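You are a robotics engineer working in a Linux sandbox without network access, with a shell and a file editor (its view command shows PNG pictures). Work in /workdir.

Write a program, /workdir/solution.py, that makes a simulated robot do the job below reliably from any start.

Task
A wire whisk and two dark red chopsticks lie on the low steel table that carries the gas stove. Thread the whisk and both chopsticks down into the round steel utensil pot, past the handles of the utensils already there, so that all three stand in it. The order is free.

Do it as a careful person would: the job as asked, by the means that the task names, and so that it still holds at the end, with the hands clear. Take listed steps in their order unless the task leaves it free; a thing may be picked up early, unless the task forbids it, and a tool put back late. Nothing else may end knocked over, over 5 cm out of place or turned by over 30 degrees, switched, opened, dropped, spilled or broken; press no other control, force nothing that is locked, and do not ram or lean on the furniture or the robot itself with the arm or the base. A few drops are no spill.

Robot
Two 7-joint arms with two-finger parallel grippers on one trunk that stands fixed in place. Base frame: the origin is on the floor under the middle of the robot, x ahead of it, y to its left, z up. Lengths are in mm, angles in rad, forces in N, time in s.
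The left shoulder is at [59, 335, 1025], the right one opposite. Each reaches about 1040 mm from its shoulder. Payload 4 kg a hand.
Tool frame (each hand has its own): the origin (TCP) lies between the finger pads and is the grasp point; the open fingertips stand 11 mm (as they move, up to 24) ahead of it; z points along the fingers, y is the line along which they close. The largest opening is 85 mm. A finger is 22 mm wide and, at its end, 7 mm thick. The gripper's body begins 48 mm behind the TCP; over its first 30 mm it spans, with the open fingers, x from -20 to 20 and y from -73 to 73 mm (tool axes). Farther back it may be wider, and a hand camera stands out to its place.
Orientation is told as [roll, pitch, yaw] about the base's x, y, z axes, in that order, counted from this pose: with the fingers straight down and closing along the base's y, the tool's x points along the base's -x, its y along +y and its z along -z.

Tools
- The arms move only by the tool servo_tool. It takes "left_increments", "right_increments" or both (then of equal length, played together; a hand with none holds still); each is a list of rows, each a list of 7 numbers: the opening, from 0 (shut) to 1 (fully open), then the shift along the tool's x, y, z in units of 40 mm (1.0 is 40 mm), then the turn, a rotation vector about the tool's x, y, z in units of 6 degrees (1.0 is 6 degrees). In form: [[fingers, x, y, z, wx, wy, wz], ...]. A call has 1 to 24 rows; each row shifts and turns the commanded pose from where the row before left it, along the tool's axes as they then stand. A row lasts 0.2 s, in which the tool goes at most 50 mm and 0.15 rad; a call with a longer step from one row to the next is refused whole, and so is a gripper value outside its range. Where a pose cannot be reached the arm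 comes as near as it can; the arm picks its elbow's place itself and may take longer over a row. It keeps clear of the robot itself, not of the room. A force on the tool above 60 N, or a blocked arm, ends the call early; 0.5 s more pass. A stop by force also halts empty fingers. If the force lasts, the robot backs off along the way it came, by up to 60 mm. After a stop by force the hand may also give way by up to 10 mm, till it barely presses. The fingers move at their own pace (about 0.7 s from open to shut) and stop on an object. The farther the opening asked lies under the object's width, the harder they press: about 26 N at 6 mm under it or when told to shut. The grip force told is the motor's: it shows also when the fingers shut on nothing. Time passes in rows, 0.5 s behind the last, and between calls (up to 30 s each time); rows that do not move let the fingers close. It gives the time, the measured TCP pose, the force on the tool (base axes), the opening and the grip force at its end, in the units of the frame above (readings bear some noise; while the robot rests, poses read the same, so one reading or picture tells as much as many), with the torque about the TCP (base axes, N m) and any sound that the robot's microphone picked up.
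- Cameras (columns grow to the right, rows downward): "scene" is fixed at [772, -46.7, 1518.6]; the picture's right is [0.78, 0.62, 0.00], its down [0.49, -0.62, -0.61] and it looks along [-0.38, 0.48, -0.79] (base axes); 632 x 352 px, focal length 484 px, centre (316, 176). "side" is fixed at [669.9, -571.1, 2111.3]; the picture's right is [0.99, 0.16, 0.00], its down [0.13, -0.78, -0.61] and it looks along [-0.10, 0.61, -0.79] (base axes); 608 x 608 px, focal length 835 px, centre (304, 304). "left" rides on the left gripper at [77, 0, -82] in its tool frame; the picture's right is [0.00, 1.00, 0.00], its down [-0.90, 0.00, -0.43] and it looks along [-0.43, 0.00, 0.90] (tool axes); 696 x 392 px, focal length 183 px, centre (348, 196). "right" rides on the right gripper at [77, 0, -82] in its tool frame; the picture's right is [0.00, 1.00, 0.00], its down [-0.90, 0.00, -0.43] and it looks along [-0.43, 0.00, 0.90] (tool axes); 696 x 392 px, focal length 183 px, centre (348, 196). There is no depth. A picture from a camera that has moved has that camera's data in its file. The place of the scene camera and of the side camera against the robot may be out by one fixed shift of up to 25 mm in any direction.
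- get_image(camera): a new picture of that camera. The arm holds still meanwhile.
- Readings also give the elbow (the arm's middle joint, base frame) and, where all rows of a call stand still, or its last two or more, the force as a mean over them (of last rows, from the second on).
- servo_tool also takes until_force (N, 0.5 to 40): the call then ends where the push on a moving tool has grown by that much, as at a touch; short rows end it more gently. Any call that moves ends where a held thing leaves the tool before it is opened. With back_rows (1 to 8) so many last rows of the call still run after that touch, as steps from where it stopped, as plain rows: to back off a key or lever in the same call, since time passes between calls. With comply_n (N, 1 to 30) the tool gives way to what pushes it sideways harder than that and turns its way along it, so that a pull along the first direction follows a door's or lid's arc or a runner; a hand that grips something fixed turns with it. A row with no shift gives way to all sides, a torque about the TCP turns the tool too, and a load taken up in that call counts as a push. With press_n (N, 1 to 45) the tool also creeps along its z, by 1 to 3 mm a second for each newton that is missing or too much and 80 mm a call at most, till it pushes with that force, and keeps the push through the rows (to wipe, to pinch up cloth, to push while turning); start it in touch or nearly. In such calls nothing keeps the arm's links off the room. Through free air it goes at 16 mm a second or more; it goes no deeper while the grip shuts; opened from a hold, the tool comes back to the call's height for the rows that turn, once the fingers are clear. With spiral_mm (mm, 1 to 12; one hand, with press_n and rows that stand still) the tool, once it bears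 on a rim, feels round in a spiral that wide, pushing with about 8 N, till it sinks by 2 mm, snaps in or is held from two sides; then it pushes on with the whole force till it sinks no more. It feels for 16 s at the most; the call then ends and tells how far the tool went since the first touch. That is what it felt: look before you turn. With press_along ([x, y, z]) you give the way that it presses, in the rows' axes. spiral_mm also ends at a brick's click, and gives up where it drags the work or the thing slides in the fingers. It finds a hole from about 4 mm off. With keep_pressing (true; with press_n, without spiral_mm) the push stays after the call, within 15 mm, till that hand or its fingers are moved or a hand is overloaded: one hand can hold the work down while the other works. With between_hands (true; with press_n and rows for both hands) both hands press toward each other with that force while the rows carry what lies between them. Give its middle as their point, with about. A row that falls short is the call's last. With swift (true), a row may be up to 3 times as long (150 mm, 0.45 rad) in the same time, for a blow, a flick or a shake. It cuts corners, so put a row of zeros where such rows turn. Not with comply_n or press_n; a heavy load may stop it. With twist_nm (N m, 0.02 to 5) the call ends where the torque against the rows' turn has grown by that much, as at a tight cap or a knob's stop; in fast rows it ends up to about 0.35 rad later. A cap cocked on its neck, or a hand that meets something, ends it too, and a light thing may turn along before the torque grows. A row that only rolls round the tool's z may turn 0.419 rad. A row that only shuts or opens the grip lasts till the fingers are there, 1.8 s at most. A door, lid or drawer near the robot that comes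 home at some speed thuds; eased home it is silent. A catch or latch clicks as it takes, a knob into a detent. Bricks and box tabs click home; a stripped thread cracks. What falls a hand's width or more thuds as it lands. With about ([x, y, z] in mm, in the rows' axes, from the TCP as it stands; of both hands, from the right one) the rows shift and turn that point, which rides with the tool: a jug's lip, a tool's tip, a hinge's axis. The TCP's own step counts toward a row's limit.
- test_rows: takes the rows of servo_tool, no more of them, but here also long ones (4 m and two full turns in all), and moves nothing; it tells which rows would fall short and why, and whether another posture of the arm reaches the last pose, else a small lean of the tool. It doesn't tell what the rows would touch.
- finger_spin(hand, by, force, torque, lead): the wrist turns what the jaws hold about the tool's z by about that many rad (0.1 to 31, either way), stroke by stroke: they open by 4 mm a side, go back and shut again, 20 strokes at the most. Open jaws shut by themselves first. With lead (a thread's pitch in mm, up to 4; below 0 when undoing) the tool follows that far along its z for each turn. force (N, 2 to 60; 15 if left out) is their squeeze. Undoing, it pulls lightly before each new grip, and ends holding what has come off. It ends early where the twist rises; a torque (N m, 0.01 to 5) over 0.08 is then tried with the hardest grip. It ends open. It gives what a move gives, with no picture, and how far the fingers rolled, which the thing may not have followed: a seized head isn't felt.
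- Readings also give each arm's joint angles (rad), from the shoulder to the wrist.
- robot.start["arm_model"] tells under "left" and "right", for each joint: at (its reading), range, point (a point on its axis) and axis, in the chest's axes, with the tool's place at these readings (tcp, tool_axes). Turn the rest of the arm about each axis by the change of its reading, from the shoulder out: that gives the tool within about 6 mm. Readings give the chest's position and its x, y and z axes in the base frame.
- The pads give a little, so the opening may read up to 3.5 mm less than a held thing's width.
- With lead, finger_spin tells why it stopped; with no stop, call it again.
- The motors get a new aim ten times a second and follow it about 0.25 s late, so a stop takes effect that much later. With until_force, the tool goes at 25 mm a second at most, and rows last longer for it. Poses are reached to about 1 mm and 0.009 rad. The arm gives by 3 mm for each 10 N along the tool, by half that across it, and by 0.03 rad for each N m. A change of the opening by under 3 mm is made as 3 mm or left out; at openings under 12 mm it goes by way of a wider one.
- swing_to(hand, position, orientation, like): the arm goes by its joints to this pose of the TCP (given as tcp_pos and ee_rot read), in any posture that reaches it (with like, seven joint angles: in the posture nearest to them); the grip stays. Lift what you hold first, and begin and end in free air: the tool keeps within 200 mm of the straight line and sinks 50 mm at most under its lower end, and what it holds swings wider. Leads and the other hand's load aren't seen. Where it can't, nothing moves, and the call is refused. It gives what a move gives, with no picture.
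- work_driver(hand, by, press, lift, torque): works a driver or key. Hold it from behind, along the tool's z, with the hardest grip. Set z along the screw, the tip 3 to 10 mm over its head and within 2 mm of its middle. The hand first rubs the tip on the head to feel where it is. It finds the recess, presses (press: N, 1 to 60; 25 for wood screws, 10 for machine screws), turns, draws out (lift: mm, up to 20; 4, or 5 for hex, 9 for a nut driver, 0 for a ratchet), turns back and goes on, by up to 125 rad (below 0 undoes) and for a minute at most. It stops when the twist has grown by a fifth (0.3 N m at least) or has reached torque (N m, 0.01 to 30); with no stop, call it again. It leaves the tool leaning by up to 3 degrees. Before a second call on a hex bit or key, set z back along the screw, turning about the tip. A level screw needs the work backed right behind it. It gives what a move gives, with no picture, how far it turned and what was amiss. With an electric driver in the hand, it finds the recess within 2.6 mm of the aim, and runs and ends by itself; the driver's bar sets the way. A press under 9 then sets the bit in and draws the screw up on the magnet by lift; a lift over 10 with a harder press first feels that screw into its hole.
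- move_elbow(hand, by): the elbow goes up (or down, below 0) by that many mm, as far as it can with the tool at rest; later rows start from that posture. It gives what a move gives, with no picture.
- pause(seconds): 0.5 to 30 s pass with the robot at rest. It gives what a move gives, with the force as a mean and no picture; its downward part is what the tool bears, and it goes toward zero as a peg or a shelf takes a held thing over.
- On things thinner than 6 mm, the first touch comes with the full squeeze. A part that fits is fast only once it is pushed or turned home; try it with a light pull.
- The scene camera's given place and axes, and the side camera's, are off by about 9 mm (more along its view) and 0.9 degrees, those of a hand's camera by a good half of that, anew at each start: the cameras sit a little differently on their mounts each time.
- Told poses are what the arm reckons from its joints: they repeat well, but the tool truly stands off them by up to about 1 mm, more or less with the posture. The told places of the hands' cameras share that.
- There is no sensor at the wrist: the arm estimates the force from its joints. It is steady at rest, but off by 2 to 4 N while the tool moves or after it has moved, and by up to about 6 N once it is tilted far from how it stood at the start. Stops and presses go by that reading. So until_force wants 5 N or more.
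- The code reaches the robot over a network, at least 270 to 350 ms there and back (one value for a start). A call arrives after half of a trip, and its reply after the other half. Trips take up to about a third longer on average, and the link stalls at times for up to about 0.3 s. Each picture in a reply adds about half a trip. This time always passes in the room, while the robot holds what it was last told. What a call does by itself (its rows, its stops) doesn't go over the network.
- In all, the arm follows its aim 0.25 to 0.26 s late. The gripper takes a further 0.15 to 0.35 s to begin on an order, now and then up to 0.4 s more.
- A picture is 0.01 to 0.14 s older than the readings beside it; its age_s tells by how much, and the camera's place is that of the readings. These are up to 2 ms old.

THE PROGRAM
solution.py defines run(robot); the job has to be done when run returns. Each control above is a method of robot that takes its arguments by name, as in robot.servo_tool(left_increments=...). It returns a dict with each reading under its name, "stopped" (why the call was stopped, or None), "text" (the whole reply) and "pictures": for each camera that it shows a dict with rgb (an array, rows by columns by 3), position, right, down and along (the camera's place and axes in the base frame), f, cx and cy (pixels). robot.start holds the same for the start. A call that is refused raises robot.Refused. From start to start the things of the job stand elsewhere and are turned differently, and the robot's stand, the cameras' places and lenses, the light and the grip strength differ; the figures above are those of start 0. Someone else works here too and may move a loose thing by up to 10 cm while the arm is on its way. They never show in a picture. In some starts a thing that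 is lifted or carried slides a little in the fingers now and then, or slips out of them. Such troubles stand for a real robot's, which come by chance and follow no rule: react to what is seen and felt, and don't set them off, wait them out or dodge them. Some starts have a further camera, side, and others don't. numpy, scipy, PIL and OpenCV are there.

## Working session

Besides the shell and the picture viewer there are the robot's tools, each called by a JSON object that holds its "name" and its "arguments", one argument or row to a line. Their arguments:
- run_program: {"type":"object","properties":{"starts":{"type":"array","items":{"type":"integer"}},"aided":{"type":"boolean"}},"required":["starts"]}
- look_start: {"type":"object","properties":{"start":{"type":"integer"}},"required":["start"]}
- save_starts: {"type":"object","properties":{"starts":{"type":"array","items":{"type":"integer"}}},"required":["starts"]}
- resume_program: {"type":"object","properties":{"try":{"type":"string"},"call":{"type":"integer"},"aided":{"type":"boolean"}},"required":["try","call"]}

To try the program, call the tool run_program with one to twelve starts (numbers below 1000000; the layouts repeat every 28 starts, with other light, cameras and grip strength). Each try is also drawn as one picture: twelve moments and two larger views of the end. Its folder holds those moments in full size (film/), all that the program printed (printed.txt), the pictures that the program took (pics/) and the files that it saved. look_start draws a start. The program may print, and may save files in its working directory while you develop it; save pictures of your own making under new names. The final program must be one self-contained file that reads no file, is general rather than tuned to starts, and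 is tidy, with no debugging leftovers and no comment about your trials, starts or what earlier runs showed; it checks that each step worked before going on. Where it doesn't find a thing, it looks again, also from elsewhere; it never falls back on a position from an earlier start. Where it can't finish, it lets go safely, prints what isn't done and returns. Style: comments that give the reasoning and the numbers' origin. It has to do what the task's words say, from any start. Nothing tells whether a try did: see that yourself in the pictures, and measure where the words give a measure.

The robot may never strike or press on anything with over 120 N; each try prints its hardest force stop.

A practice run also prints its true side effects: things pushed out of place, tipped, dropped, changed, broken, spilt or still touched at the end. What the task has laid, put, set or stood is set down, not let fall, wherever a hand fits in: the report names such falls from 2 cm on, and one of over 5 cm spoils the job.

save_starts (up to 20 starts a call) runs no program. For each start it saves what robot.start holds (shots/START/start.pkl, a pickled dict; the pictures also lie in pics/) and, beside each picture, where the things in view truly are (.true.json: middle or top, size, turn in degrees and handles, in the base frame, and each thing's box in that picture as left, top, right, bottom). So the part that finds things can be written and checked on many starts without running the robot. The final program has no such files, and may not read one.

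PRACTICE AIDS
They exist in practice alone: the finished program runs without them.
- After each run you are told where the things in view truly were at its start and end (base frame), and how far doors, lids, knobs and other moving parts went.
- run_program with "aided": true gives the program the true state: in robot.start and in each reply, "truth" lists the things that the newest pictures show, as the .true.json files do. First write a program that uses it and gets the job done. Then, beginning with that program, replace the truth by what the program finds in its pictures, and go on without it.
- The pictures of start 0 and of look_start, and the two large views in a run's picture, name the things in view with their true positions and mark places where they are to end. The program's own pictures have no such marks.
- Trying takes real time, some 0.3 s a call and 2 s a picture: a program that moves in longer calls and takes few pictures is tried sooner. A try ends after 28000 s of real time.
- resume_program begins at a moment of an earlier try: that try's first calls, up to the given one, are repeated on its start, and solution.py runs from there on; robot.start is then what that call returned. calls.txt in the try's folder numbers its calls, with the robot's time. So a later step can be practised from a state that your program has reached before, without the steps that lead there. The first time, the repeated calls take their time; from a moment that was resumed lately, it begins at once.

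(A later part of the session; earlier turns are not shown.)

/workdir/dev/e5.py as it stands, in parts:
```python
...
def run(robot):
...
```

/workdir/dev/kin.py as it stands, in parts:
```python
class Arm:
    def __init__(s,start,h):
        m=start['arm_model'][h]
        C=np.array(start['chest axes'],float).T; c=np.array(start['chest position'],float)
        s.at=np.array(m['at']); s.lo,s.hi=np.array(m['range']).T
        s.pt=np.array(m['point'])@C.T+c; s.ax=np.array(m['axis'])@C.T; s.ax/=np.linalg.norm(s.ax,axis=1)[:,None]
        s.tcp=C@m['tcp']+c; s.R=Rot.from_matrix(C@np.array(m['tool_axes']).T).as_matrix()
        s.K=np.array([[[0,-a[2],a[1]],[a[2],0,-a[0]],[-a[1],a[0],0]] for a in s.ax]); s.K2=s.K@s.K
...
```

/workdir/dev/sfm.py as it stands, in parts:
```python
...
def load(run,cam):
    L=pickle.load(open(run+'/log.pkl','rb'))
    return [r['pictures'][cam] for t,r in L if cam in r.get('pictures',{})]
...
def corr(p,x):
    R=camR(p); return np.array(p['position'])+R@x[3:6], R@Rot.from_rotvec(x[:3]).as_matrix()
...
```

```bash
cd /workdir; cat summ.py; python3 summ.py | head -150; cat mont.py zoom.py
```

```text
import json,glob,pickle,sys
import numpy as np
for s in range(40):
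    T={}
    for f in glob.glob(f'shots/{s}/pics/*.true.json'):
        for t in json.load(open(f))['things']:
            k=(t['name'],tuple(t.get('centre',t.get('top'))))
            T[k]=t
    st=pickle.load(open(f'shots/{s}/start.pkl','rb'))
    wok=[t for t in T.values() if t['name']=='black wok']
    if not wok: print(s,'no wok'); continue
    wok=wok[0]
    a=np.radians(wok['yaw']+132); R=np.array([[np.cos(a),-np.sin(a)],[np.sin(a),np.cos(a)]])
    o=np.array(wok['centre'][:2])-R@np.array([712,236.])
    f=lambda p: np.round(R.T@(np.array(p[:2])-o)).astype(int).tolist()
    out=f"{s:2d} rot {np.degrees(a):4.0f} base@{f([0,0])} "
    for k,t in sorted(T.items()):
        if k[0] in('red lacquer chopstick','whisk'):
            out+=f" {k[0][:1]}{f(t['centre'])} {((t['yaw']-np.degrees(a)+180)%360-180):.0f} t{t['tilt']}"
    for k,t in sorted(T.items()):
        if k[0] in('utensil pot','slotted wooden block'):
            out+=f" {k[0][:1]}{f(k[1])}"
    print(out, 'side' in st['pictures'])
 0 rot   45 base@[0, 50]  r[630, -120] 0 t0 r[630, -200] 0 t0 w[613, 27] -51 t0 s[845, -115] u[935, 15] True
 1 rot    0 base@[0, 0]  r[630, -120] 0 t0 r[706, -199] 0 t0 w[646, -15] -177 t0 s[845, -115] True
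 2 rot    0 base@[0, 50]  r[630, -120] 0 t0 r[685, -202] 167 t0 w[680, -20] 0 t0 False
 3 rot    0 base@[-50, 0]  r[630, -120] 0 t0 r[709, -211] 7 t0 w[690, 51] -5 t0 s[845, -115] True
 4 rot    0 base@[0, -50]  r[630, -120] 0 t0 r[647, -189] -3 t0 w[634, 32] -167 t4 s[845, -115] True
 5 rot    0 base@[0, -100]  r[630, -200] 0 t0 r[645, 68] -166 t0 w[680, -20] 0 t0 True
 6 rot    0 base@[0, 50]  r[705, 57] 178 t0 r[716, -221] -176 t0 w[680, -20] 0 t0 s[845, -115] True
 7 rot    0 base@[-50, -50]  r[630, -200] 0 t0 r[725, -176] -180 t0 w[606, -21] -58 t0 u[935, 15] False
 8 rot    0 base@[0, -50]  r[630, -120] 0 t0 r[678, -207] 176 t0 w[695, 80] 177 t0 s[845, -115] True
 9 rot    0 base@[0, 0]  r[630, -200] 0 t0 r[630, -120] 0 t0 w[634, 35] -175 t2 u[935, 15] False
10 rot    0 base@[0, 0]  r[630, -120] 0 t0 r[701, -221] -9 t0 w[674, 62] -160 t0 s[845, -115] True
11 rot    0 base@[0, -100]  r[630, -120] 0 t0 r[651, -224] -171 t0 w[660, 52] 10 t0 s[845, -115] True
12 rot    0 base@[0, 0]  r[630, -120] 0 t0 r[709, -216] 174 t0 w[680, -20] 0 t0 True
13 rot    0 base@[0, 50]  r[615, -204] -147 t0 r[630, -120] 0 t0 w[635, 53] 165 t2 s[845, -115] True
14 rot    0 base@[0, 0]  r[630, -200] 0 t0 r[630, -120] 0 t0 w[683, 21] 177 t0 True
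15 rot    0 base@[0, 50]  r[630, -120] 0 t0 r[660, -209] -173 t0 w[634, 71] 171 t2 s[845, -115] u[935, 15] True
16 rot    0 base@[0, 50]  r[630, -120] 0 t0 r[656, -209] 11 t0 w[679, 63] 177 t0 s[845, -115] u[935, 15] True
17 rot  -45 base@[-50, 0]  r[630, -120] 0 t0 r[788, -207] 9 t0 w[662, 73] -13 t0 s[845, -115] u[935, 15] True
18 rot    0 base@[0, 50]  r[630, -120] 0 t0 r[672, -225] 6 t0 w[680, -20] 0 t0 s[845, -115] True
19 rot    0 base@[0, -50]  r[630, -120] 0 t0 r[701, -208] 14 t0 w[693, -3] 6 t0 s[845, -115] u[935, 15] False
20 rot    0 base@[-50, -50]  r[630, -200] 0 t0 r[634, -101] -33 t0 w[688, 54] 175 t0 True
21 rot    0 base@[0, 50]  r[632, -224] -171 t0 r[642, -76] 38 t0 w[675, 53] -7 t0 s[845, -115] True
22 rot    0 base@[0, 50]  r[630, -120] 0 t0 r[661, -212] -18 t0 w[703, 39] 29 t0 True
23 rot    0 base@[0, 0]  r[630, -120] 0 t0 r[690, -224] 178 t0 w[688, -2] -179 t0 s[845, -115] u[935, 15] True
24 rot    0 base@[0, -200]  r[630, -120] 0 t0 r[772, -210] 168 t0 w[692, 76] -166 t0 s[845, -115] True
25 rot    0 base@[0, -50]  r[630, -200] 0 t0 r[630, -120] 0 t0 w[695, 39] 177 t0 s[845, -115] True
26 rot    0 base@[0, 0]  r[630, -120] 0 t0 r[717, -222] -177 t0 w[652, 29] 25 t0 s[845, -115] True
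27 rot    0 base@[0, 0]  r[630, -120] 0 t0 r[748, -204] 14 t0 w[680, -20] 0 t0 s[845, -115] True
28 rot   45 base@[0, 50]  r[630, -120] 0 t0 r[630, -200] 0 t0 w[613, 27] -51 t0 s[845, -115] u[935, 15] True
29 rot    0 base@[0, 0]  r[630, -120] 0 t0 r[706, -199] 0 t0 w[646, -15] -177 t0 s[845, -115] u[935, 15] True
30 rot    0 base@[0, 50]  r[630, -120] 0 t0 r[685, -202] 167 t0 w[680, -20] 0 t0 u[935, 15] True
31 rot    0 base@[-50, 0]  r[630, -120] 0 t0 r[709, -211] 7 t0 w[690, 51] -5 t0 u[935, 15] True
32 rot    0 base@[0, -50]  r[630, -120] 0 t0 r[647, -189] -3 t0 w[634, 32] -167 t4 s[845, -115] True
33 rot    0 base@[0, -100]  r[630, -200] 0 t0 r[645, 68] -166 t0 w[680, -20] 0 t0 s[845, -115] u[935, 15] True
34 rot    0 base@[0, 50]  r[705, 57] 178 t0 r[716, -221] -176 t0 w[680, -20] 0 t0 True
35 rot    0 base@[-50, -50]  r[630, -200] 0 t0 r[725, -176] -180 t0 w[606, -21] -58 t0 True
36 rot    0 base@[0, -50]  r[630, -120] 0 t0 r[678, -207] 176 t0 w[695, 80] 177 t0 True
37 rot    0 base@[0, 0]  r[630, -200] 0 t0 r[630, -120] 0 t0 w[634, 35] -175 t2 s[845, -115] u[935, 15] True
38 rot    0 base@[0, 0]  r[630, -120] 0 t0 r[701, -221] -9 t0 w[674, 62] -160 t0 s[845, -115] False
39 rot    0 base@[0, -100]  r[630, -120] 0 t0 r[651, -224] -171 t0 w[660, 52] 10 t0 True
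import sys,cv2,numpy as np,os
def mont(files,out,cols=2,scale=1.0):
    ims=[]
    for f in files:
        im=cv2.imread(f); 
        if scale!=1: im=cv2.resize(im,None,fx=scale,fy=scale,interpolation=cv2.INTER_CUBIC if scale>1 else cv2.INTER_AREA)
        cv2.putText(im,'/'.join(f.split('/')[-3::2])[-28:],(5,18),0,0.55,(0,255,255),1); ims.append(im)
    H=max(i.shape[0] for i in ims); W=max(i.shape[1] for i in ims)
    ims=[cv2.copyMakeBorder(i,0,H-i.shape[0],0,W-i.shape[1],0) for i in ims]
    while len(ims)%cols: ims.append(np.zeros_like(ims[0]))
    cv2.imwrite(out,np.vstack([np.hstack(ims[i:i+cols]) for i in range(0,len(ims),cols)]))
if __name__=='__main__':
    mont(sys.argv[4:],sys.argv[1],int(sys.argv[2]),float(sys.argv[3]))
import cv2,numpy as np
def zoom(im,x0,y0,x1,y1,k,gamma=0.6,grid=20):
    c=im[y0:y1,x0:x1]
    c=(255*(c/255.)**gamma).astype(np.uint8)
    c=cv2.resize(c,None,fx=k,fy=k,interpolation=cv2.INTER_CUBIC)
    for x in range((x0//grid+1)*grid,x1,grid):
        X=int((x-x0+.5)*k); cv2.line(c,(X,0),(X,8),(0,255,255),1); cv2.putText(c,str(x),(X-12,20),0,.4,(0,255,255),1)
        for y in range((y0//grid+1)*grid,y1,grid):
            cv2.circle(c,(X,int((y-y0+.5)*k)),1,(0,255,0),-1)
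    for y in range((y0//grid+1)*grid,y1,grid):
        Y=int((y-y0+.5)*k); cv2.line(c,(0,Y),(8,Y),(0,255,255),1); cv2.putText(c,str(y),(10,Y+4),0,.4,(0,255,255),1)
    return c
```

```bash
cd /workdir; python3 mont.py v/a.png 2 1 start0/pics/000_scene.png start0/pics/000_right.png start0/pics/000_left.png shots/1/pics/000_scene.png shots/1/pics/000_left.png shots/1/pics/000_right.png; ls runs/003_start1/pics | head -50; cat dev/e1.py
```

```text
000_left.json
000_left.png
000_right.json
000_right.png
000_scene.json
000_scene.png
000_side.json
000_side.png
004_right.json
004_right.png
007_right.json
007_right.png
008_side.json
008_side.png
011_right.json
011_right.png
012_side.json
012_side.png
014_right.json
014_right.png
015_side.json
015_side.png
017_right.json
017_right.png
019_side.json
019_side.png
021_right.json
021_right.png
022_side.json
022_side.png
025_right.json
025_right.png
026_side.json
026_side.png
028_right.json
028_right.png
029_side.json
029_side.png
031_right.json
031_right.png
032_side.json
032_side.png
035_right.json
035_right.png
036_side.json
036_side.png
039_right.json
039_right.png
040_side.json
040_side.png
def run(robot):
    b=Bot(robot); h='right'
    d=np.radians
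    rep=b.move('left',[400,450,1150],rpy2R([0,0,0]))
    print(rep['text']); print(rep.keys())
    b.move(h,[500,-300,1050],rpy2R([0,0,0]))
    rep=b.pic(h); print(rep['text']); print(rep.keys())
    rep=robot.test_rows(right_increments=[[1,-10,0,0,0,0,0],[1,-10,0,0,0,0,0]]); print(rep)
    for p,r in [([560,-80,1000],[0,0,0]),([560,-80,850],[0,0,0]),([650,-80,900],[0,0,0]),([650,-80,900],[0,0,d(-60)]),([650,-100,900],[0,0,d(70)]),
                ([700,-60,1050],[0,d(-10),0]),([800,-20,1080],[0,d(-20),0]),([650,-80,950],[0,0,0]),([420,-80,800],[0,d(-35),0]),([400,-80,700],[0,d(-55),0]),([420,-150,900],[0,d(-20),d(30)]),([420,50,1000],[0,d(-20),d(-30)])]:
        b.move(h,p,rpy2R(r)); b.pic(h); b.pic('side')
    b.save()
```

View /workdir/v/a.png

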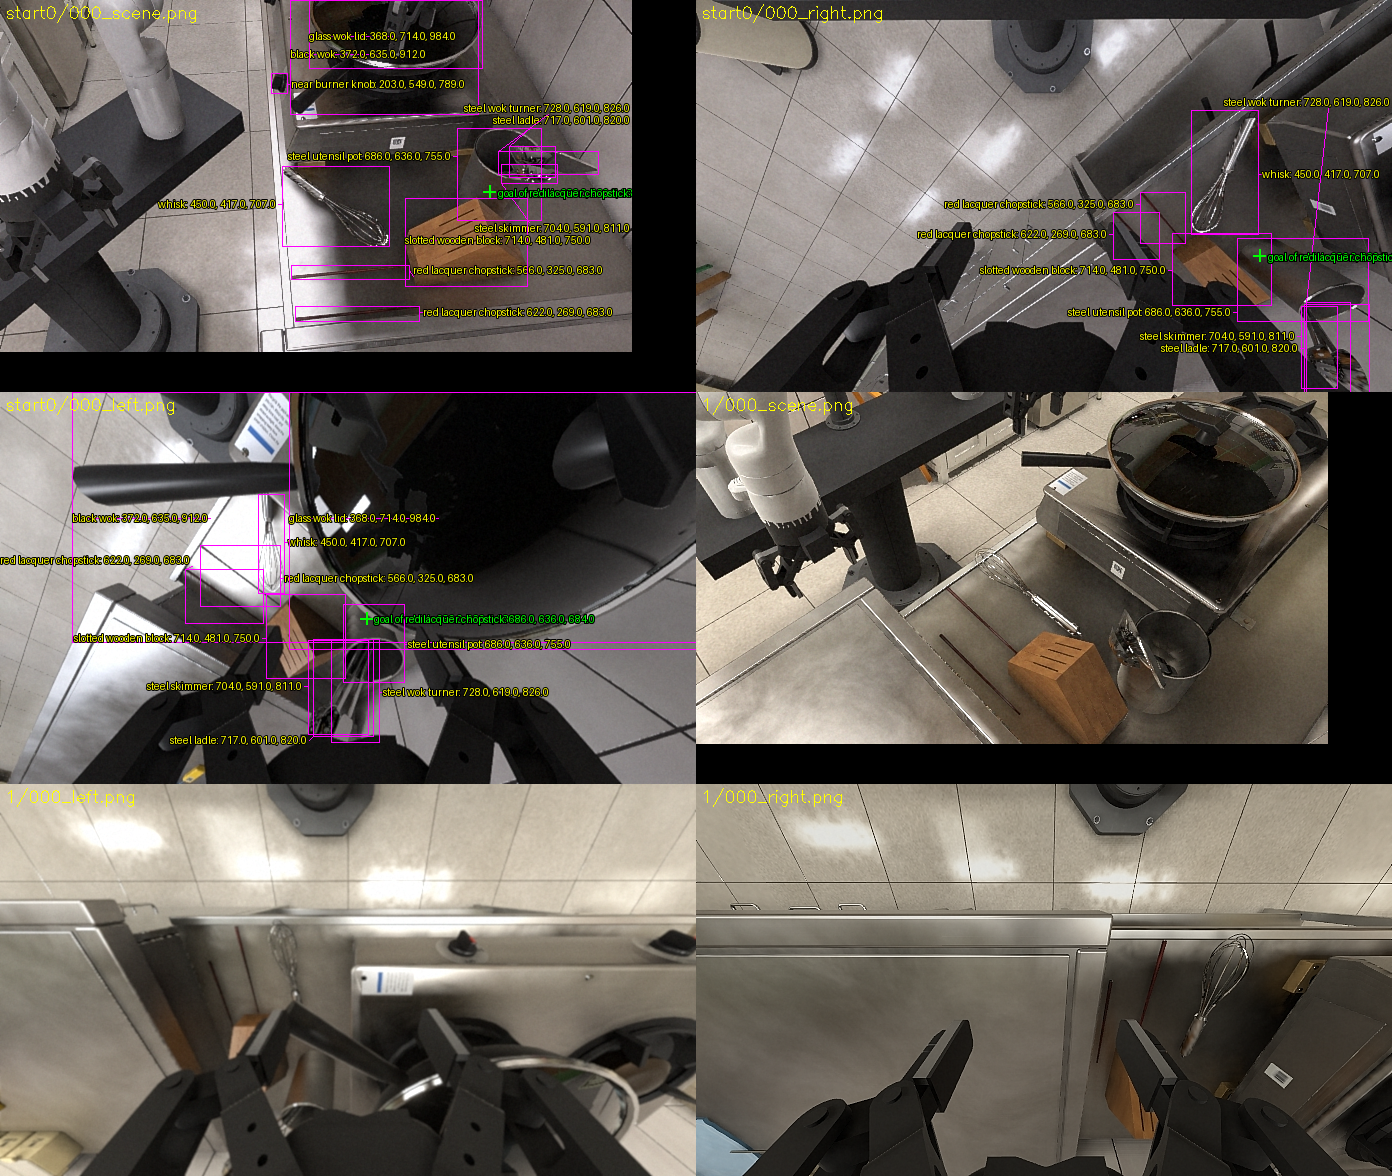

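View /workdir/start0/pics/000_side.png

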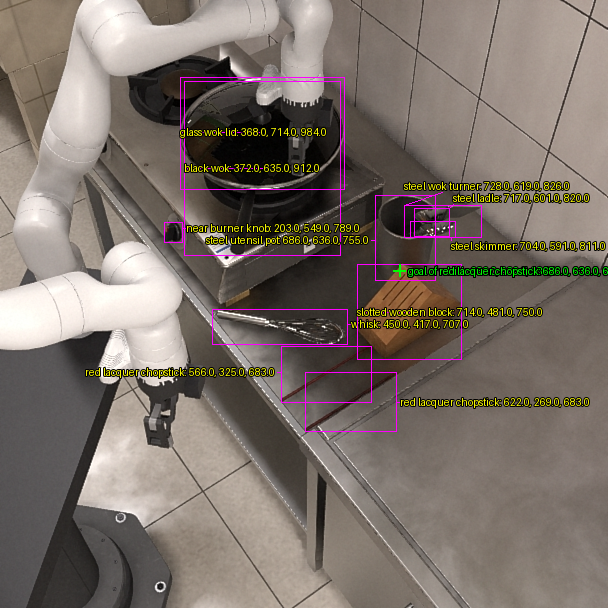

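```bash
cd /workdir; mkdir -p src; cat > src/m1_geom.py <<'EOF'
import itertools

import cv2
import numpy as np
from scipy import ndimage, optimize
from scipy.spatial.transform import Rotation

HANDS = ("left", "right")
X, Y, Z = np.eye(3)
RNG = np.random.default_rng(0)


# ---------------------------------------------------------------- geometry
# Lengths are in mm. A pose is a 4 x 4 matrix, in the base frame unless said otherwise.

def unit(v):
    v = np.asarray(v, float)
    return v / np.linalg.norm(v, axis=-1, keepdims=True)


def turn(axis, degrees):
    return Rotation.from_rotvec(unit(axis) * np.radians(degrees)).as_matrix()


def pose(rotation=np.eye(3), place=(0, 0, 0)):
    result = np.eye(4)
    result[:3, :3], result[:3, 3] = rotation, place
    return result


def upright(place, yaw):
    return pose(turn(Z, yaw), place)


def axes(z, x_hint):
    """The rotation with this z axis whose x axis is nearest to the hint."""
    z = unit(z)
    x = unit(x_hint - z * np.dot(x_hint, z))
    return np.column_stack([x, np.cross(z, x), z])


def shifted(frame, step):
    result = np.array(frame)
    result[..., :3, 3] += step
    return result


def apply(frame, points):
    """Points of a frame (or of each frame of a stack) in the frame's parent."""
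    points = np.asarray(points, float)
    if frame.ndim == 2:
        return points @ frame[:3, :3].T + frame[:3, 3]
    return points @ frame[:, :3, :3].transpose(0, 2, 1) + frame[:, None, :3, 3]


def local(frame, points):
    return (np.asarray(points, float) - frame[:3, 3]) @ frame[:3, :3]


def box_distance(points, low, high):
    out = np.maximum(np.subtract(low, points), points - np.asarray(high))
    return np.linalg.norm(np.maximum(out, 0), axis=-1) + np.minimum(out.max(-1), 0)


def drum_distance(points, centre, radius, top):
    """Distance from an upright cylinder that reaches down without end."""
    out = np.hypot(points[..., 0] - centre[0], points[..., 1] - centre[1]) - radius
    up = points[..., 2] - top
    return np.hypot(np.maximum(out, 0), np.maximum(up, 0)) + np.minimum(np.maximum(out, up), 0)


def rod_distance(points, a, b, radius):
    points, span = points - np.asarray(a), np.subtract(b, a)
    share = np.clip(points @ span / (span @ span), 0, 1)
    return np.linalg.norm(points - share[..., None] * span, axis=-1) - radius


# ---------------------------------------------------------------- the robot's shape

TOOL_DOWN = np.diag([-1.0, 1.0, -1.0])     # the tool's axes at roll = pitch = yaw = 0
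FULL_OPENING = 85.0
PAD_HALF, PAD_THICK = 11.0, 7.0


def fingertip(width):
    """How far the fingertips stand ahead of the TCP: they ride on 57.5 mm links, from
    11 mm when open to 24 mm when shut."""
    return np.sqrt(57.5 ** 2 - (width / 2 - 5.5) ** 2) - 33.0


def pad_corners(width):
    return np.array([[x, side * (width / 2 + PAD_THICK), fingertip(width)]
                     for x in (-PAD_HALF, PAD_HALF) for side in (-1, 1)])


def hand_balls(width):
    """The hand as balls (x, y, z, radius) in the tool frame, measured from its outline in
    pictures. The first four are the corners of the fingertips."""
    half, tip, share = width / 2, fingertip(width), width / FULL_OPENING
    bend = np.array([half + 25.5, tip - 51])
    knuckle = np.array([55.3 + 6.7 * share, -63.5 - 23.5 * share])
    finger = [(7.5, half + 3.5, tip - 3.5, 3.5), (7.5, half + 5, tip - 19, 5),
              (7, half + 11, tip - 37, 8), (6, *bend, 7.5), (5, *(bend + knuckle) / 2, 8),
              (5, *knuckle, 8.5), (12, half / 2 + 12, tip / 2 - 60, 9)]
    balls = [(sx * x, sy * y, z, r) for x, y, z, r in finger for sx in (-1, 1) for sy in (-1, 1)]
    balls += [(0, 16, -88, 31), (0, -16, -88, 31), (0, 0, -122, 41), (-38, 0, -102, 21)]
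    balls += [(0, 0, z, 45) for z in (-155, -190, -230, -270, -310)]
    balls += [(81, 0, -98, 27), (55, 0, -125, 22)]                  # camera and its bracket
    balls += [(62, y, -155, 25) for y in (-28, 0, 28)]              # the housing behind it
    return np.array(balls, float)


class Arm:
    """Kinematics of one arm, from the joint axes that the robot tells at the start."""

    def __init__(self, start, hand):
        model = start["arm_model"][hand]
        chest = pose(np.array(start["chest axes"], float).T, start["chest position"])
        self.at = np.array(model["at"])
        self.low, self.high = np.array(model["range"]).T
        self.points = apply(chest, model["point"])
        self.axes = unit(np.array(model["axis"]) @ chest[:3, :3].T)
        rotation = Rotation.from_matrix(np.array(model["tool_axes"]).T).as_matrix()
        self.tool = chest @ pose(rotation, model["tcp"])
        self.cross = np.array([np.cross(np.eye(3), axis) for axis in self.axes])
        self.shoulder = self.points[1]

    def forward(self, q):
        """Tool poses, joint places and joint axes for a stack of postures."""
        angle = np.atleast_2d(q) - self.at
        n = len(angle)
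        rotation, shift = np.broadcast_to(np.eye(3), (n, 3, 3)), np.zeros((n, 3))
        points, directions = np.empty((n, 7, 3)), np.empty((n, 7, 3))
        for j, cross in enumerate(self.cross):
            points[:, j] = rotation @ self.points[j] + shift
            directions[:, j] = rotation @ self.axes[j]
            a = angle[:, j, None, None]
            rotation = rotation @ (np.eye(3) + np.sin(a) * cross + (1 - np.cos(a)) * (cross @ cross))
            shift = points[:, j] - rotation @ self.points[j]
        moved = np.tile(np.eye(4), (n, 1, 1))
        moved[:, :3, :3], moved[:, :3, 3] = rotation, shift
        return moved @ self.tool, points, directions

    def inverse(self, goal, q, steps=30, margin=0.12):
        """Damped least squares from the postures q; gives postures and which of them arrived.
        The margin keeps the joints off their stops, where rows would fall short."""
        q = np.array(np.atleast_2d(q), float)
        lever = 400.0       # weighs 400 mm like one rad
        for _ in range(steps):
            tool, points, directions = self.forward(q)
            spin = goal[..., :3, :3] @ tool[:, :3, :3].transpose(0, 2, 1)
            error = np.c_[(goal[..., :3, 3] - tool[:, :3, 3]) / lever,
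                          Rotation.from_matrix(spin, assume_valid=True).as_rotvec()]
            rates = np.concatenate(
                [np.cross(directions, tool[:, None, :3, 3] - points) / lever, directions], 2)
            gram = rates.transpose(0, 2, 1) @ rates + 1e-3 * np.eye(6)
            step = (rates @ np.linalg.solve(gram, error[..., None]))[..., 0]
            step *= np.minimum(1, 0.4 / (abs(step).max(1, keepdims=True) + 1e-9))
            q = np.clip(q + step, self.low + margin, self.high - margin)
        return q, np.linalg.norm(error, axis=1) < 0.003

    def strain(self, q):
        """A cost that favours a high elbow, joints far from their stops and a bent arm."""
        elbow = self.forward(q)[1][:, 3, 2] - self.shoulder[2]
        q = np.atleast_2d(q)
        return (2 * (q / self.high) ** 10).sum(1) - elbow / 300 + 4 * np.maximum(0.7 - q[:, 3], 0)

    def postures(self, goal, near=None, count=40):
        """Postures that reach a pose, from seeds spread round an elbow-up arm."""
        toward = goal[:3, 3] - self.shoulder
        seeds = [0, 0.8, 0, 1.2, 0, 0.8, 0] + RNG.uniform(-1, 1, (count, 7)) * [.9, .5, 1.2, .5, 2.5, 1, 3]
        seeds[:, 0] += np.arctan2(toward[1], toward[0]) * self.axes[0, 2]
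        if near is not None:
            seeds[0] = near
        q, arrived = self.inverse(goal, seeds)
        return q[arrived]
EOF
sed -i 's/Rotation.from_matrix(spin, assume_valid=True)/Rotation.from_matrix(spin)/' src/m1_geom.py
python3 - <<'EOF'
import pickle,json,glob,numpy as np
st=pickle.load(open('shots/1/start.pkl','rb'))
print(st['arm_model']['right'])
T={}
for f in glob.glob('shots/29/pics/*.true.json'):
    for t in json.load(open(f))['things']: T[(t['name'],tuple(t.get('centre',t.get('top'))))]=t
for t in T.values(): print({k:v for k,v in t.items() if k!='box'})
for r in ['003','004','005','006','007']:
    try:
        L=pickle.load(open(f'runs/{r}_start1/log.pkl','rb'))
    except Exception as e: print(r,e); continue
    print(r,[(c,np.round(p['position']).astype(int).tolist()) for t,rep in L for c,p in rep.get('pictures',{}).items() if c in('left','right')])
EOF
```

```text
{'at': [0.73356, 0.74997, 1.25053, 1.68738, -0.74508, 1.26589, -2.46004], 'range': [[-3.05433, 3.05433], [-2.19911, 2.19911], [-3.05433, 3.05433], [0.03491, 2.53073], [-3.05433, 3.05433], [-2.04204, 2.04204], [-3.05433, 3.05433]], 'point': [[60.0, -330.0, -128.4], [63.6, -334.0, 0.0], [174.4, -242.7, 153.9], [282.8, -142.3, 303.7], [439.5, -262.9, 237.5], [518.2, -326.3, 205.9], [518.7, -326.4, 38.4]], 'axis': [[0.0, 0.0, 1.0], [-0.6695, 0.7428, 0.0], [-0.5063, -0.4564, -0.7317], [0.3051, 0.6988, -0.647], [-0.7423, 0.6001, 0.2982], [0.6288, 0.7776, 0.0003], [-0.0018, 0.0011, 1.0]], 'slides': [False, False, False, False, False, False, False], 'tcp': [518.9, -326.5, -103.6], 'tool_axes': [[-1.0, -0.0016, -0.0018], [-0.0016, 1.0, -0.0011], [0.0018, -0.0011, -1.0]]}
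{'name': 'whisk', 'centre': [646.0, -15.0, 707.0], 'size': [289.0, 56.0, 53.0], 'yaw': -177.0, 'tilt': 0, 'foot_top_z': [680.0, 733.0], 'handles': [[726.0, -9.0, 694.0]]}
{'name': 'utensil pot', 'top': [935.0, 15.0, 684.0], 'size': [83.0, 83.0], 'yaw': 0.0}
{'name': 'red lacquer chopstick', 'centre': [706.0, -199.0, 683.0], 'size': [220.0, 6.0, 6.0], 'yaw': 0.0, 'tilt': 0, 'foot_top_z': [680.0, 686.0]}
{'name': 'red lacquer chopstick', 'centre': [630.0, -120.0, 683.0], 'size': [220.0, 6.0, 6.0], 'yaw': 0.0, 'tilt': 0, 'foot_top_z': [680.0, 686.0]}
{'name': 'near burner knob', 'centre': [532.0, 295.0, 789.0], 'handles': [[523.0, 295.0, 792.0]], 'moves': 'turns', 'axis': [-0.95, 0.0, 0.31], 'pivot': [541.0, 295.0, 786.0], 'now': 0.0, 'shut_open': [0.0, 160.0]}
{'name': 'black wok', 'centre': [712.0, 236.0, 912.0], 'size': [484.0, 318.0, 88.0], 'yaw': -132.0, 'tilt': 0, 'foot_top_z': [868.0, 956.0], 'handles': [[591.0, 102.0, 940.0]]}
{'name': 'glass wok lid', 'centre': [765.0, 295.0, 984.0], 'size': [332.0, 332.0, 73.0], 'yaw': 0.0, 'tilt': 0, 'foot_top_z': [947.0, 1021.0], 'handles': [[755.0, 295.0, 1010.0]]}
{'name': 'slotted wooden block', 'centre': [845.0, -115.0, 750.0], 'size': [200.0, 90.0, 140.0], 'yaw': 0.0, 'tilt': 0, 'foot_top_z': [680.0, 820.0]}
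{'name': 'steel skimmer', 'centre': [916.0, -30.0, 811.0], 'size': [23.0, 65.0, 309.0], 'yaw': 64.0, 'tilt': 35, 'foot_top_z': [674.0, 949.0], 'handles': [[927.0, 31.0, 733.0]]}
{'name': 'steel ladle', 'centre': [932.0, -32.0, 820.0], 'size': [23.0, 65.0, 309.0], 'yaw': 60.0, 'tilt': 28, 'foot_top_z': [678.0, 963.0], 'handles': [[960.0, 12.0, 735.0]]}
003 [('right', [442, -326, 1003]), ('left', [454, 116, 1071]), ('right', [423, -300, 1132]), ('right', [485, -79, 1082]), ('right', [484, -80, 932]), ('right', [575, -79, 981]), ('right', [574, -77, 982]), ('right', [624, -172, 982]), ('right', [606, -78, 1098]), ('right', [607, -77, 1098]), ('right', [574, -80, 1032]), ('right', [311, -78, 822]), ('right', [310, -78, 821]), ('right', [334, -200, 950]), ('right', [323, 17, 1022])]
004 [('right', [442, -326, 1003]), ('left', [454, 116, 1071]), ('left', [323, 350, 1182]), ('left', [323, 350, 1182]), ('right', [497, -100, 1162]), ('left', [323, 350, 1182]), ('left', [323, 350, 1182]), ('left', [323, 350, 1182]), ('left', [323, 350, 1182]), ('left', [323, 350, 1182]), ('left', [501, 351, 1251]), ('left', [762, 250, 1224]), ('right', [660, -79, 1095]), ('right', [680, -79, 964]), ('right', [726, -80, 1106]), ('right', [797, -16, 1109]), ('right', [855, 2, 1121]), ('right', [855, 2, 1021]), ('right', [902, -56, 1041]), ('right', [726, -81, 1108]), ('right', [610, -115, 1006])]
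005 [('right', [442, -326, 1003]), ('left', [454, 116, 1071]), ('right', [478, -173, 1231]), ('right', [478, -173, 1231]), ('right', [478, -173, 1231]), ('right', [478, -173, 1231]), ('right', [478, -173, 1231]), ('right', [478, -173, 1231]), ('right', [478, -173, 1231])]
006 [('right', [442, -326, 1003]), ('left', [454, 116, 1071]), ('right', [568, -119, 812]), ('right', [568, -118, 869]), ('right', [605, -16, 810]), ('right', [605, -18, 961])]
007 [('right', [698, -11, 1087])]
```

```bash
cd /workdir; cat > v/o1.py <<'EOF'
import sys; sys.path.insert(0,'dev')
from sfm import *
from zoom import zoom
P=load('runs/004_start1','right'); x=np.load('v/x1.npy')
ims=[]
for k in (3,4,6,8):
    p=P[k]; im=cv2.cvtColor(p['rgb'],cv2.COLOR_RGB2BGR)
    im=(255*(im/255.)**0.7).astype(np.uint8)
    ims.append(im)
cv2.imwrite('v/a.png',np.vstack([np.hstack(ims[:2]),np.hstack(ims[2:])]))
for p in P: print(np.round(p['position']),np.round(p['along'],2),np.round(p['right'],2))
EOF
PYTHONPATH=. python3 v/o1.py
```

```text
Traceback (most recent call last):
  File "/workdir/v/o1.py", line 2, in <module>
    from sfm import *
  File "/workdir/dev/sfm.py", line 1, in <module>
    import numpy as np, cv2, pickle, json, glob
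ModuleNotFoundError: No module named 'cv2'
```

View /workdir/v/a.png

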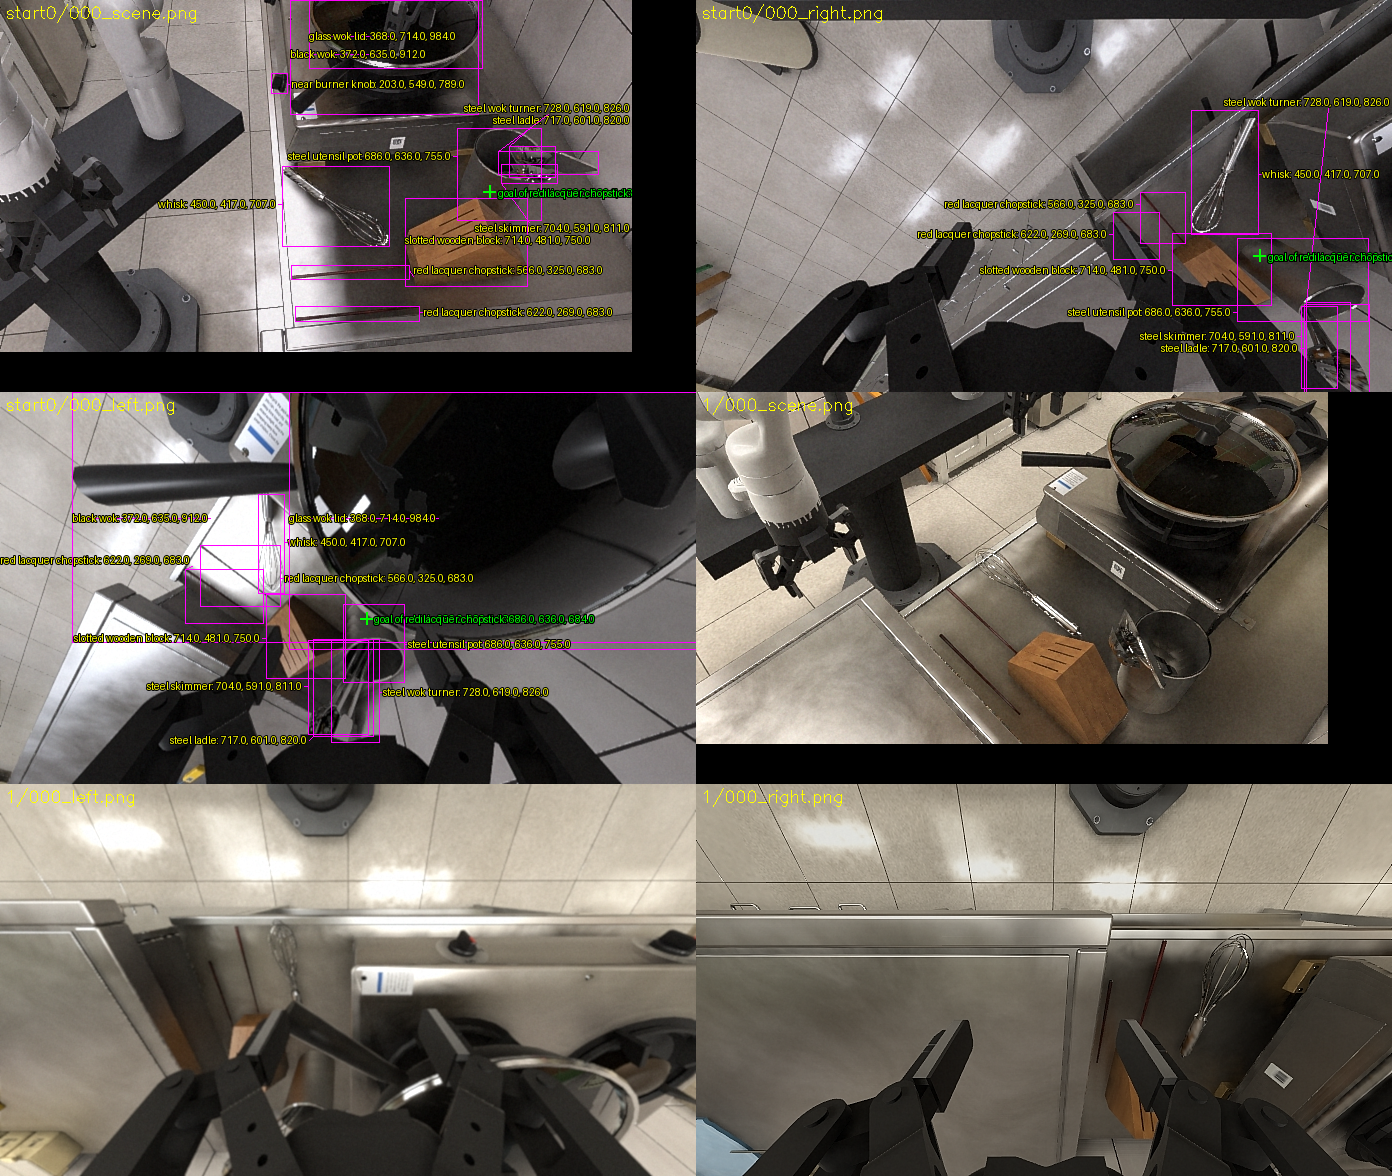

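```bash
cd /workdir; sed -i "s/sys.path.insert(0,'dev')/sys.path[:0]=['dev','.']/" v/o1.py; python3 v/o1.py
```

```text
[ 442. -326. 1003.] [ 0.43  0.   -0.9 ] [-0.  1.  0.]
[ 497. -100. 1162.] [-0.43  0.01 -0.9 ] [-0.   -1.   -0.01]
[ 660.  -79. 1095.] [-0.25  0.   -0.97] [-0. -1. -0.]
[680. -79. 964.] [-0.25  0.   -0.97] [-0. -1. -0.]
[ 726.  -80. 1106.] [ 0.09  0.2  -0.98] [ 0.   -0.98 -0.2 ]
[ 797.  -16. 1109.] [ 0.49  0.15 -0.86] [ 0.29 -0.96  0.  ]
[ 855.    2. 1121.] [ 0.64  0.26 -0.72] [ 0.37 -0.93 -0.  ]
[ 855.    2. 1021.] [ 0.64  0.26 -0.72] [ 0.37 -0.93 -0.  ]
[ 902.  -56. 1041.] [ 0.6   0.7  -0.38] [-0.26 -0.28 -0.92]
[ 726.  -81. 1108.] [ 0.08  0.2  -0.98] [ 0.   -0.98 -0.2 ]
[ 610. -115. 1006.] [ 0.22  0.31 -0.92] [-0.   -0.95 -0.32]
```

View /workdir/v/a.png

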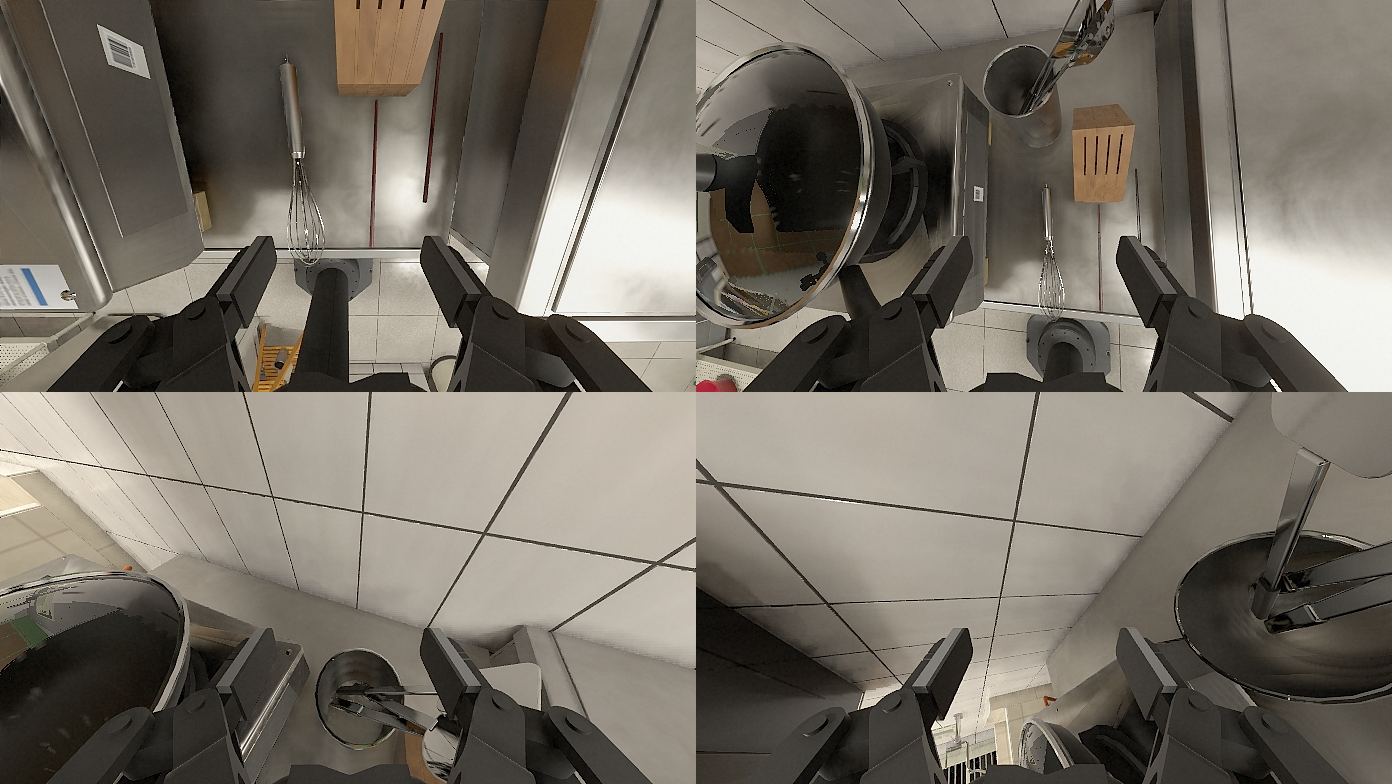

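```bash
cd /workdir; cat > v/o1.py <<'EOF'
import sys; sys.path[:0]=['dev','.']
from sfm import *
P=load('runs/004_start1','right'); x=np.load('v/x1.npy')
p=P[8]; c,R=corr(p,x)
for uv in [(0,200),(80,250),(165,300),(100,340),(60,391)]:
    d=R@np.array([(uv[0]-348)/p['f'],(uv[1]-196)/p['f'],1]); print(uv,np.round(c+d*(1180-c[0])/d[0]), np.round(c+d*(1450-c[2])/d[2]))
EOF
python3 v/o1.py
cat > src/m2_world.py <<'EOF'


# ---------------------------------------------------------------- the shapes of the things
# Sizes were measured by triangulation with the hand cameras. Where the shapes stand is
# found anew in every run.
#
# The bay is the strip of table between the worktop (right) and the stove (left). Its frame
# has the origin at the table top's front right corner, x to the wall, y to the stove.

FAR = 3000
TABLE = ((0, 0, -FAR), (680, FAR, 0))
FURNITURE = [
    ((0, 0, -30), (20, FAR, 8)),                # the table's raised front lip
    ((680, -FAR, -FAR), (FAR, FAR, FAR)),       # wall
    ((-32, -FAR, 80), (680, -4, 120)),          # worktop
    ((-25, -FAR, -FAR), (680, -17, 80)),        # cabinet under it
    ((-32, -FAR, 0), (680, -290, 420)),         # whatever stands on the worktop
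    ((37, 375, 0), (470, 1100, 148)),           # stove
    ((15, 490, 0), (470, 1100, 200)),           # its knobs and pan supports
    ((130, 200, 850), (680, 1400, FAR)),        # hood
]
WOK = ((265, 545), 168, 345)                    # centre, radius, top of the lid's knob
WOK_HANDLE = ((155, 422, 245), (52, 310, 262), 16)

# The knife block in its own frame (origin under its middle): side outline (x, z), half width.
BLOCK_OUTLINE = np.array([(-100, 0), (-100, 50), (5, 140), (100, 32), (100, 0)], float)
BLOCK_HALF = 45

# The pot in its own frame (origin under its middle); its three utensils lean toward -y.
POT_RADIUS, POT_RIM, POT_FLOOR = 60, 150, 4
UTENSILS = [((-14, -20, 115), (-30, -95, 210), 13), ((5, -25, 120), (-25, -85, 215), 13),
            ((25, -30, 130), (28, -80, 210), 13),                                   # handles
            ((-32, -100, 230), (-33, -112, 243), 42), ((28, -90, 225), (30, -110, 255), 48)]  # heads

# Radius against length, from the whisk's handle end and from the chopstick's thin end.
PROFILES = {
    "whisk": ([0, 10, 127, 140, 176, 196, 216, 237, 262, 280, 289],
              [6, 10, 10, 11, 17.3, 21, 24.5, 28, 25, 14, 3]),
    "chopstick": ([0, 220], [1.75, 3.15]),
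}


class Item:
    """The whisk or a chopstick, given by the two ends of its axis in the profile's order."""

    def __init__(self, kind, first, last):
        self.kind = kind
        self.length = PROFILES[kind][0][-1]
        self.ends = np.array([first, last], float)
        self.middle = self.ends.mean(0)
        self.along = unit(self.ends[1] - self.ends[0])

    @classmethod
    def lying(cls, kind, middle, heading, table):
        """An item at rest on the table. The whisk lies on its handle's end and on two of
        its ten wires, which lifts its axis from 9 to 30 mm."""
        half = PROFILES[kind][0][-1] / 2 * np.array([np.cos(heading), np.sin(heading)])
        low, high = (9, 30) if kind == "whisk" else PROFILES[kind][1]
        return cls(kind, [*(middle[:2] - half), table + low], [*(middle[:2] + half), table + high])

    def at(self, s):
        return self.middle + np.multiply.outer(np.asarray(s) - self.length / 2, self.along)

    def radius(self, s):
        return np.interp(s, *PROFILES[self.kind])

    def balls(self):
        s = np.linspace(3, self.length - (25 if self.kind == "whisk" else 3), 12)
        return np.c_[self.at(s), self.radius(s)]

    def rods(self):
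        parts = [(3, 217, 3)]
        if self.kind == "whisk":
            parts = [(8, 150, 10), (170, 200, 19), (225, 261, 28)]
        return [(self.at(a), self.at(b), radius) for a, b, radius in parts]

    def moved(self, frame):
        return Item(self.kind, *apply(frame, self.ends))


class World:
    """What is known of the room, as a distance field."""

    def __init__(self, bay, block, pot):
        self.bay, self.block, self.pot = bay, block, pot
        self.lying = []         # the items seen on the table
        self.standing = []      # rods round what has been put into the pot, in the pot's frame

    @property
    def table(self):
        return self.bay[2, 3]

    def block_distance(self, points):
        points = local(self.block, points)
        sides = np.diff(BLOCK_OUTLINE, axis=0)
        normals = unit(sides[:, ::-1] * [-1, 1])
        out = (points[..., ::2] @ normals.T - (BLOCK_OUTLINE[:-1] * normals).sum(1)).max(-1)
        aside = abs(points[..., 1]) - BLOCK_HALF
        return np.hypot(np.maximum(out, 0), np.maximum(aside, 0)) + np.minimum(np.maximum(out, aside), 0)

    def distance(self, points, skip=()):
        """Signed distance to the nearest thing; skip may hold "table", "pot" and items."""
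        in_bay, in_pot = local(self.bay, points), local(self.pot, points)
        boxes = FURNITURE if "table" in skip else FURNITURE + [TABLE]
        parts = [box_distance(in_bay, *box) for box in boxes]
        parts += [drum_distance(in_bay, *WOK), rod_distance(in_bay, *WOK_HANDLE),
                  self.block_distance(points)]
        if "pot" not in skip:
            parts.append(drum_distance(in_pot, (0, 0), POT_RADIUS, POT_RIM))
            parts += [rod_distance(in_pot, *rod) for rod in UTENSILS + self.standing]
        parts += [rod_distance(points, *rod)
                  for item in self.lying if item not in skip for rod in item.rods()]
        return np.min(parts, axis=0)

    def gap(self, tools, balls, skip=()):
        """The least clearance of balls that ride on the tool, for each pose of a stack."""
        return (self.distance(apply(tools, balls[:, :3]), skip) - balls[:, 3]).min(-1)
EOF
```

```text
(0, 200) [1180.  265. 1383.] [1233.  326. 1450.]
(80, 250) [1180.  419. 1387.] [1229.  503. 1450.]
(165, 300) [1180.  807. 1386.] [1230.  965. 1450.]
(100, 340) [1180. 1162. 1707.] [1075.  696. 1450.]
(60, 391) [1180. 2383. 2478.] [ 985.  647. 1450.]
```

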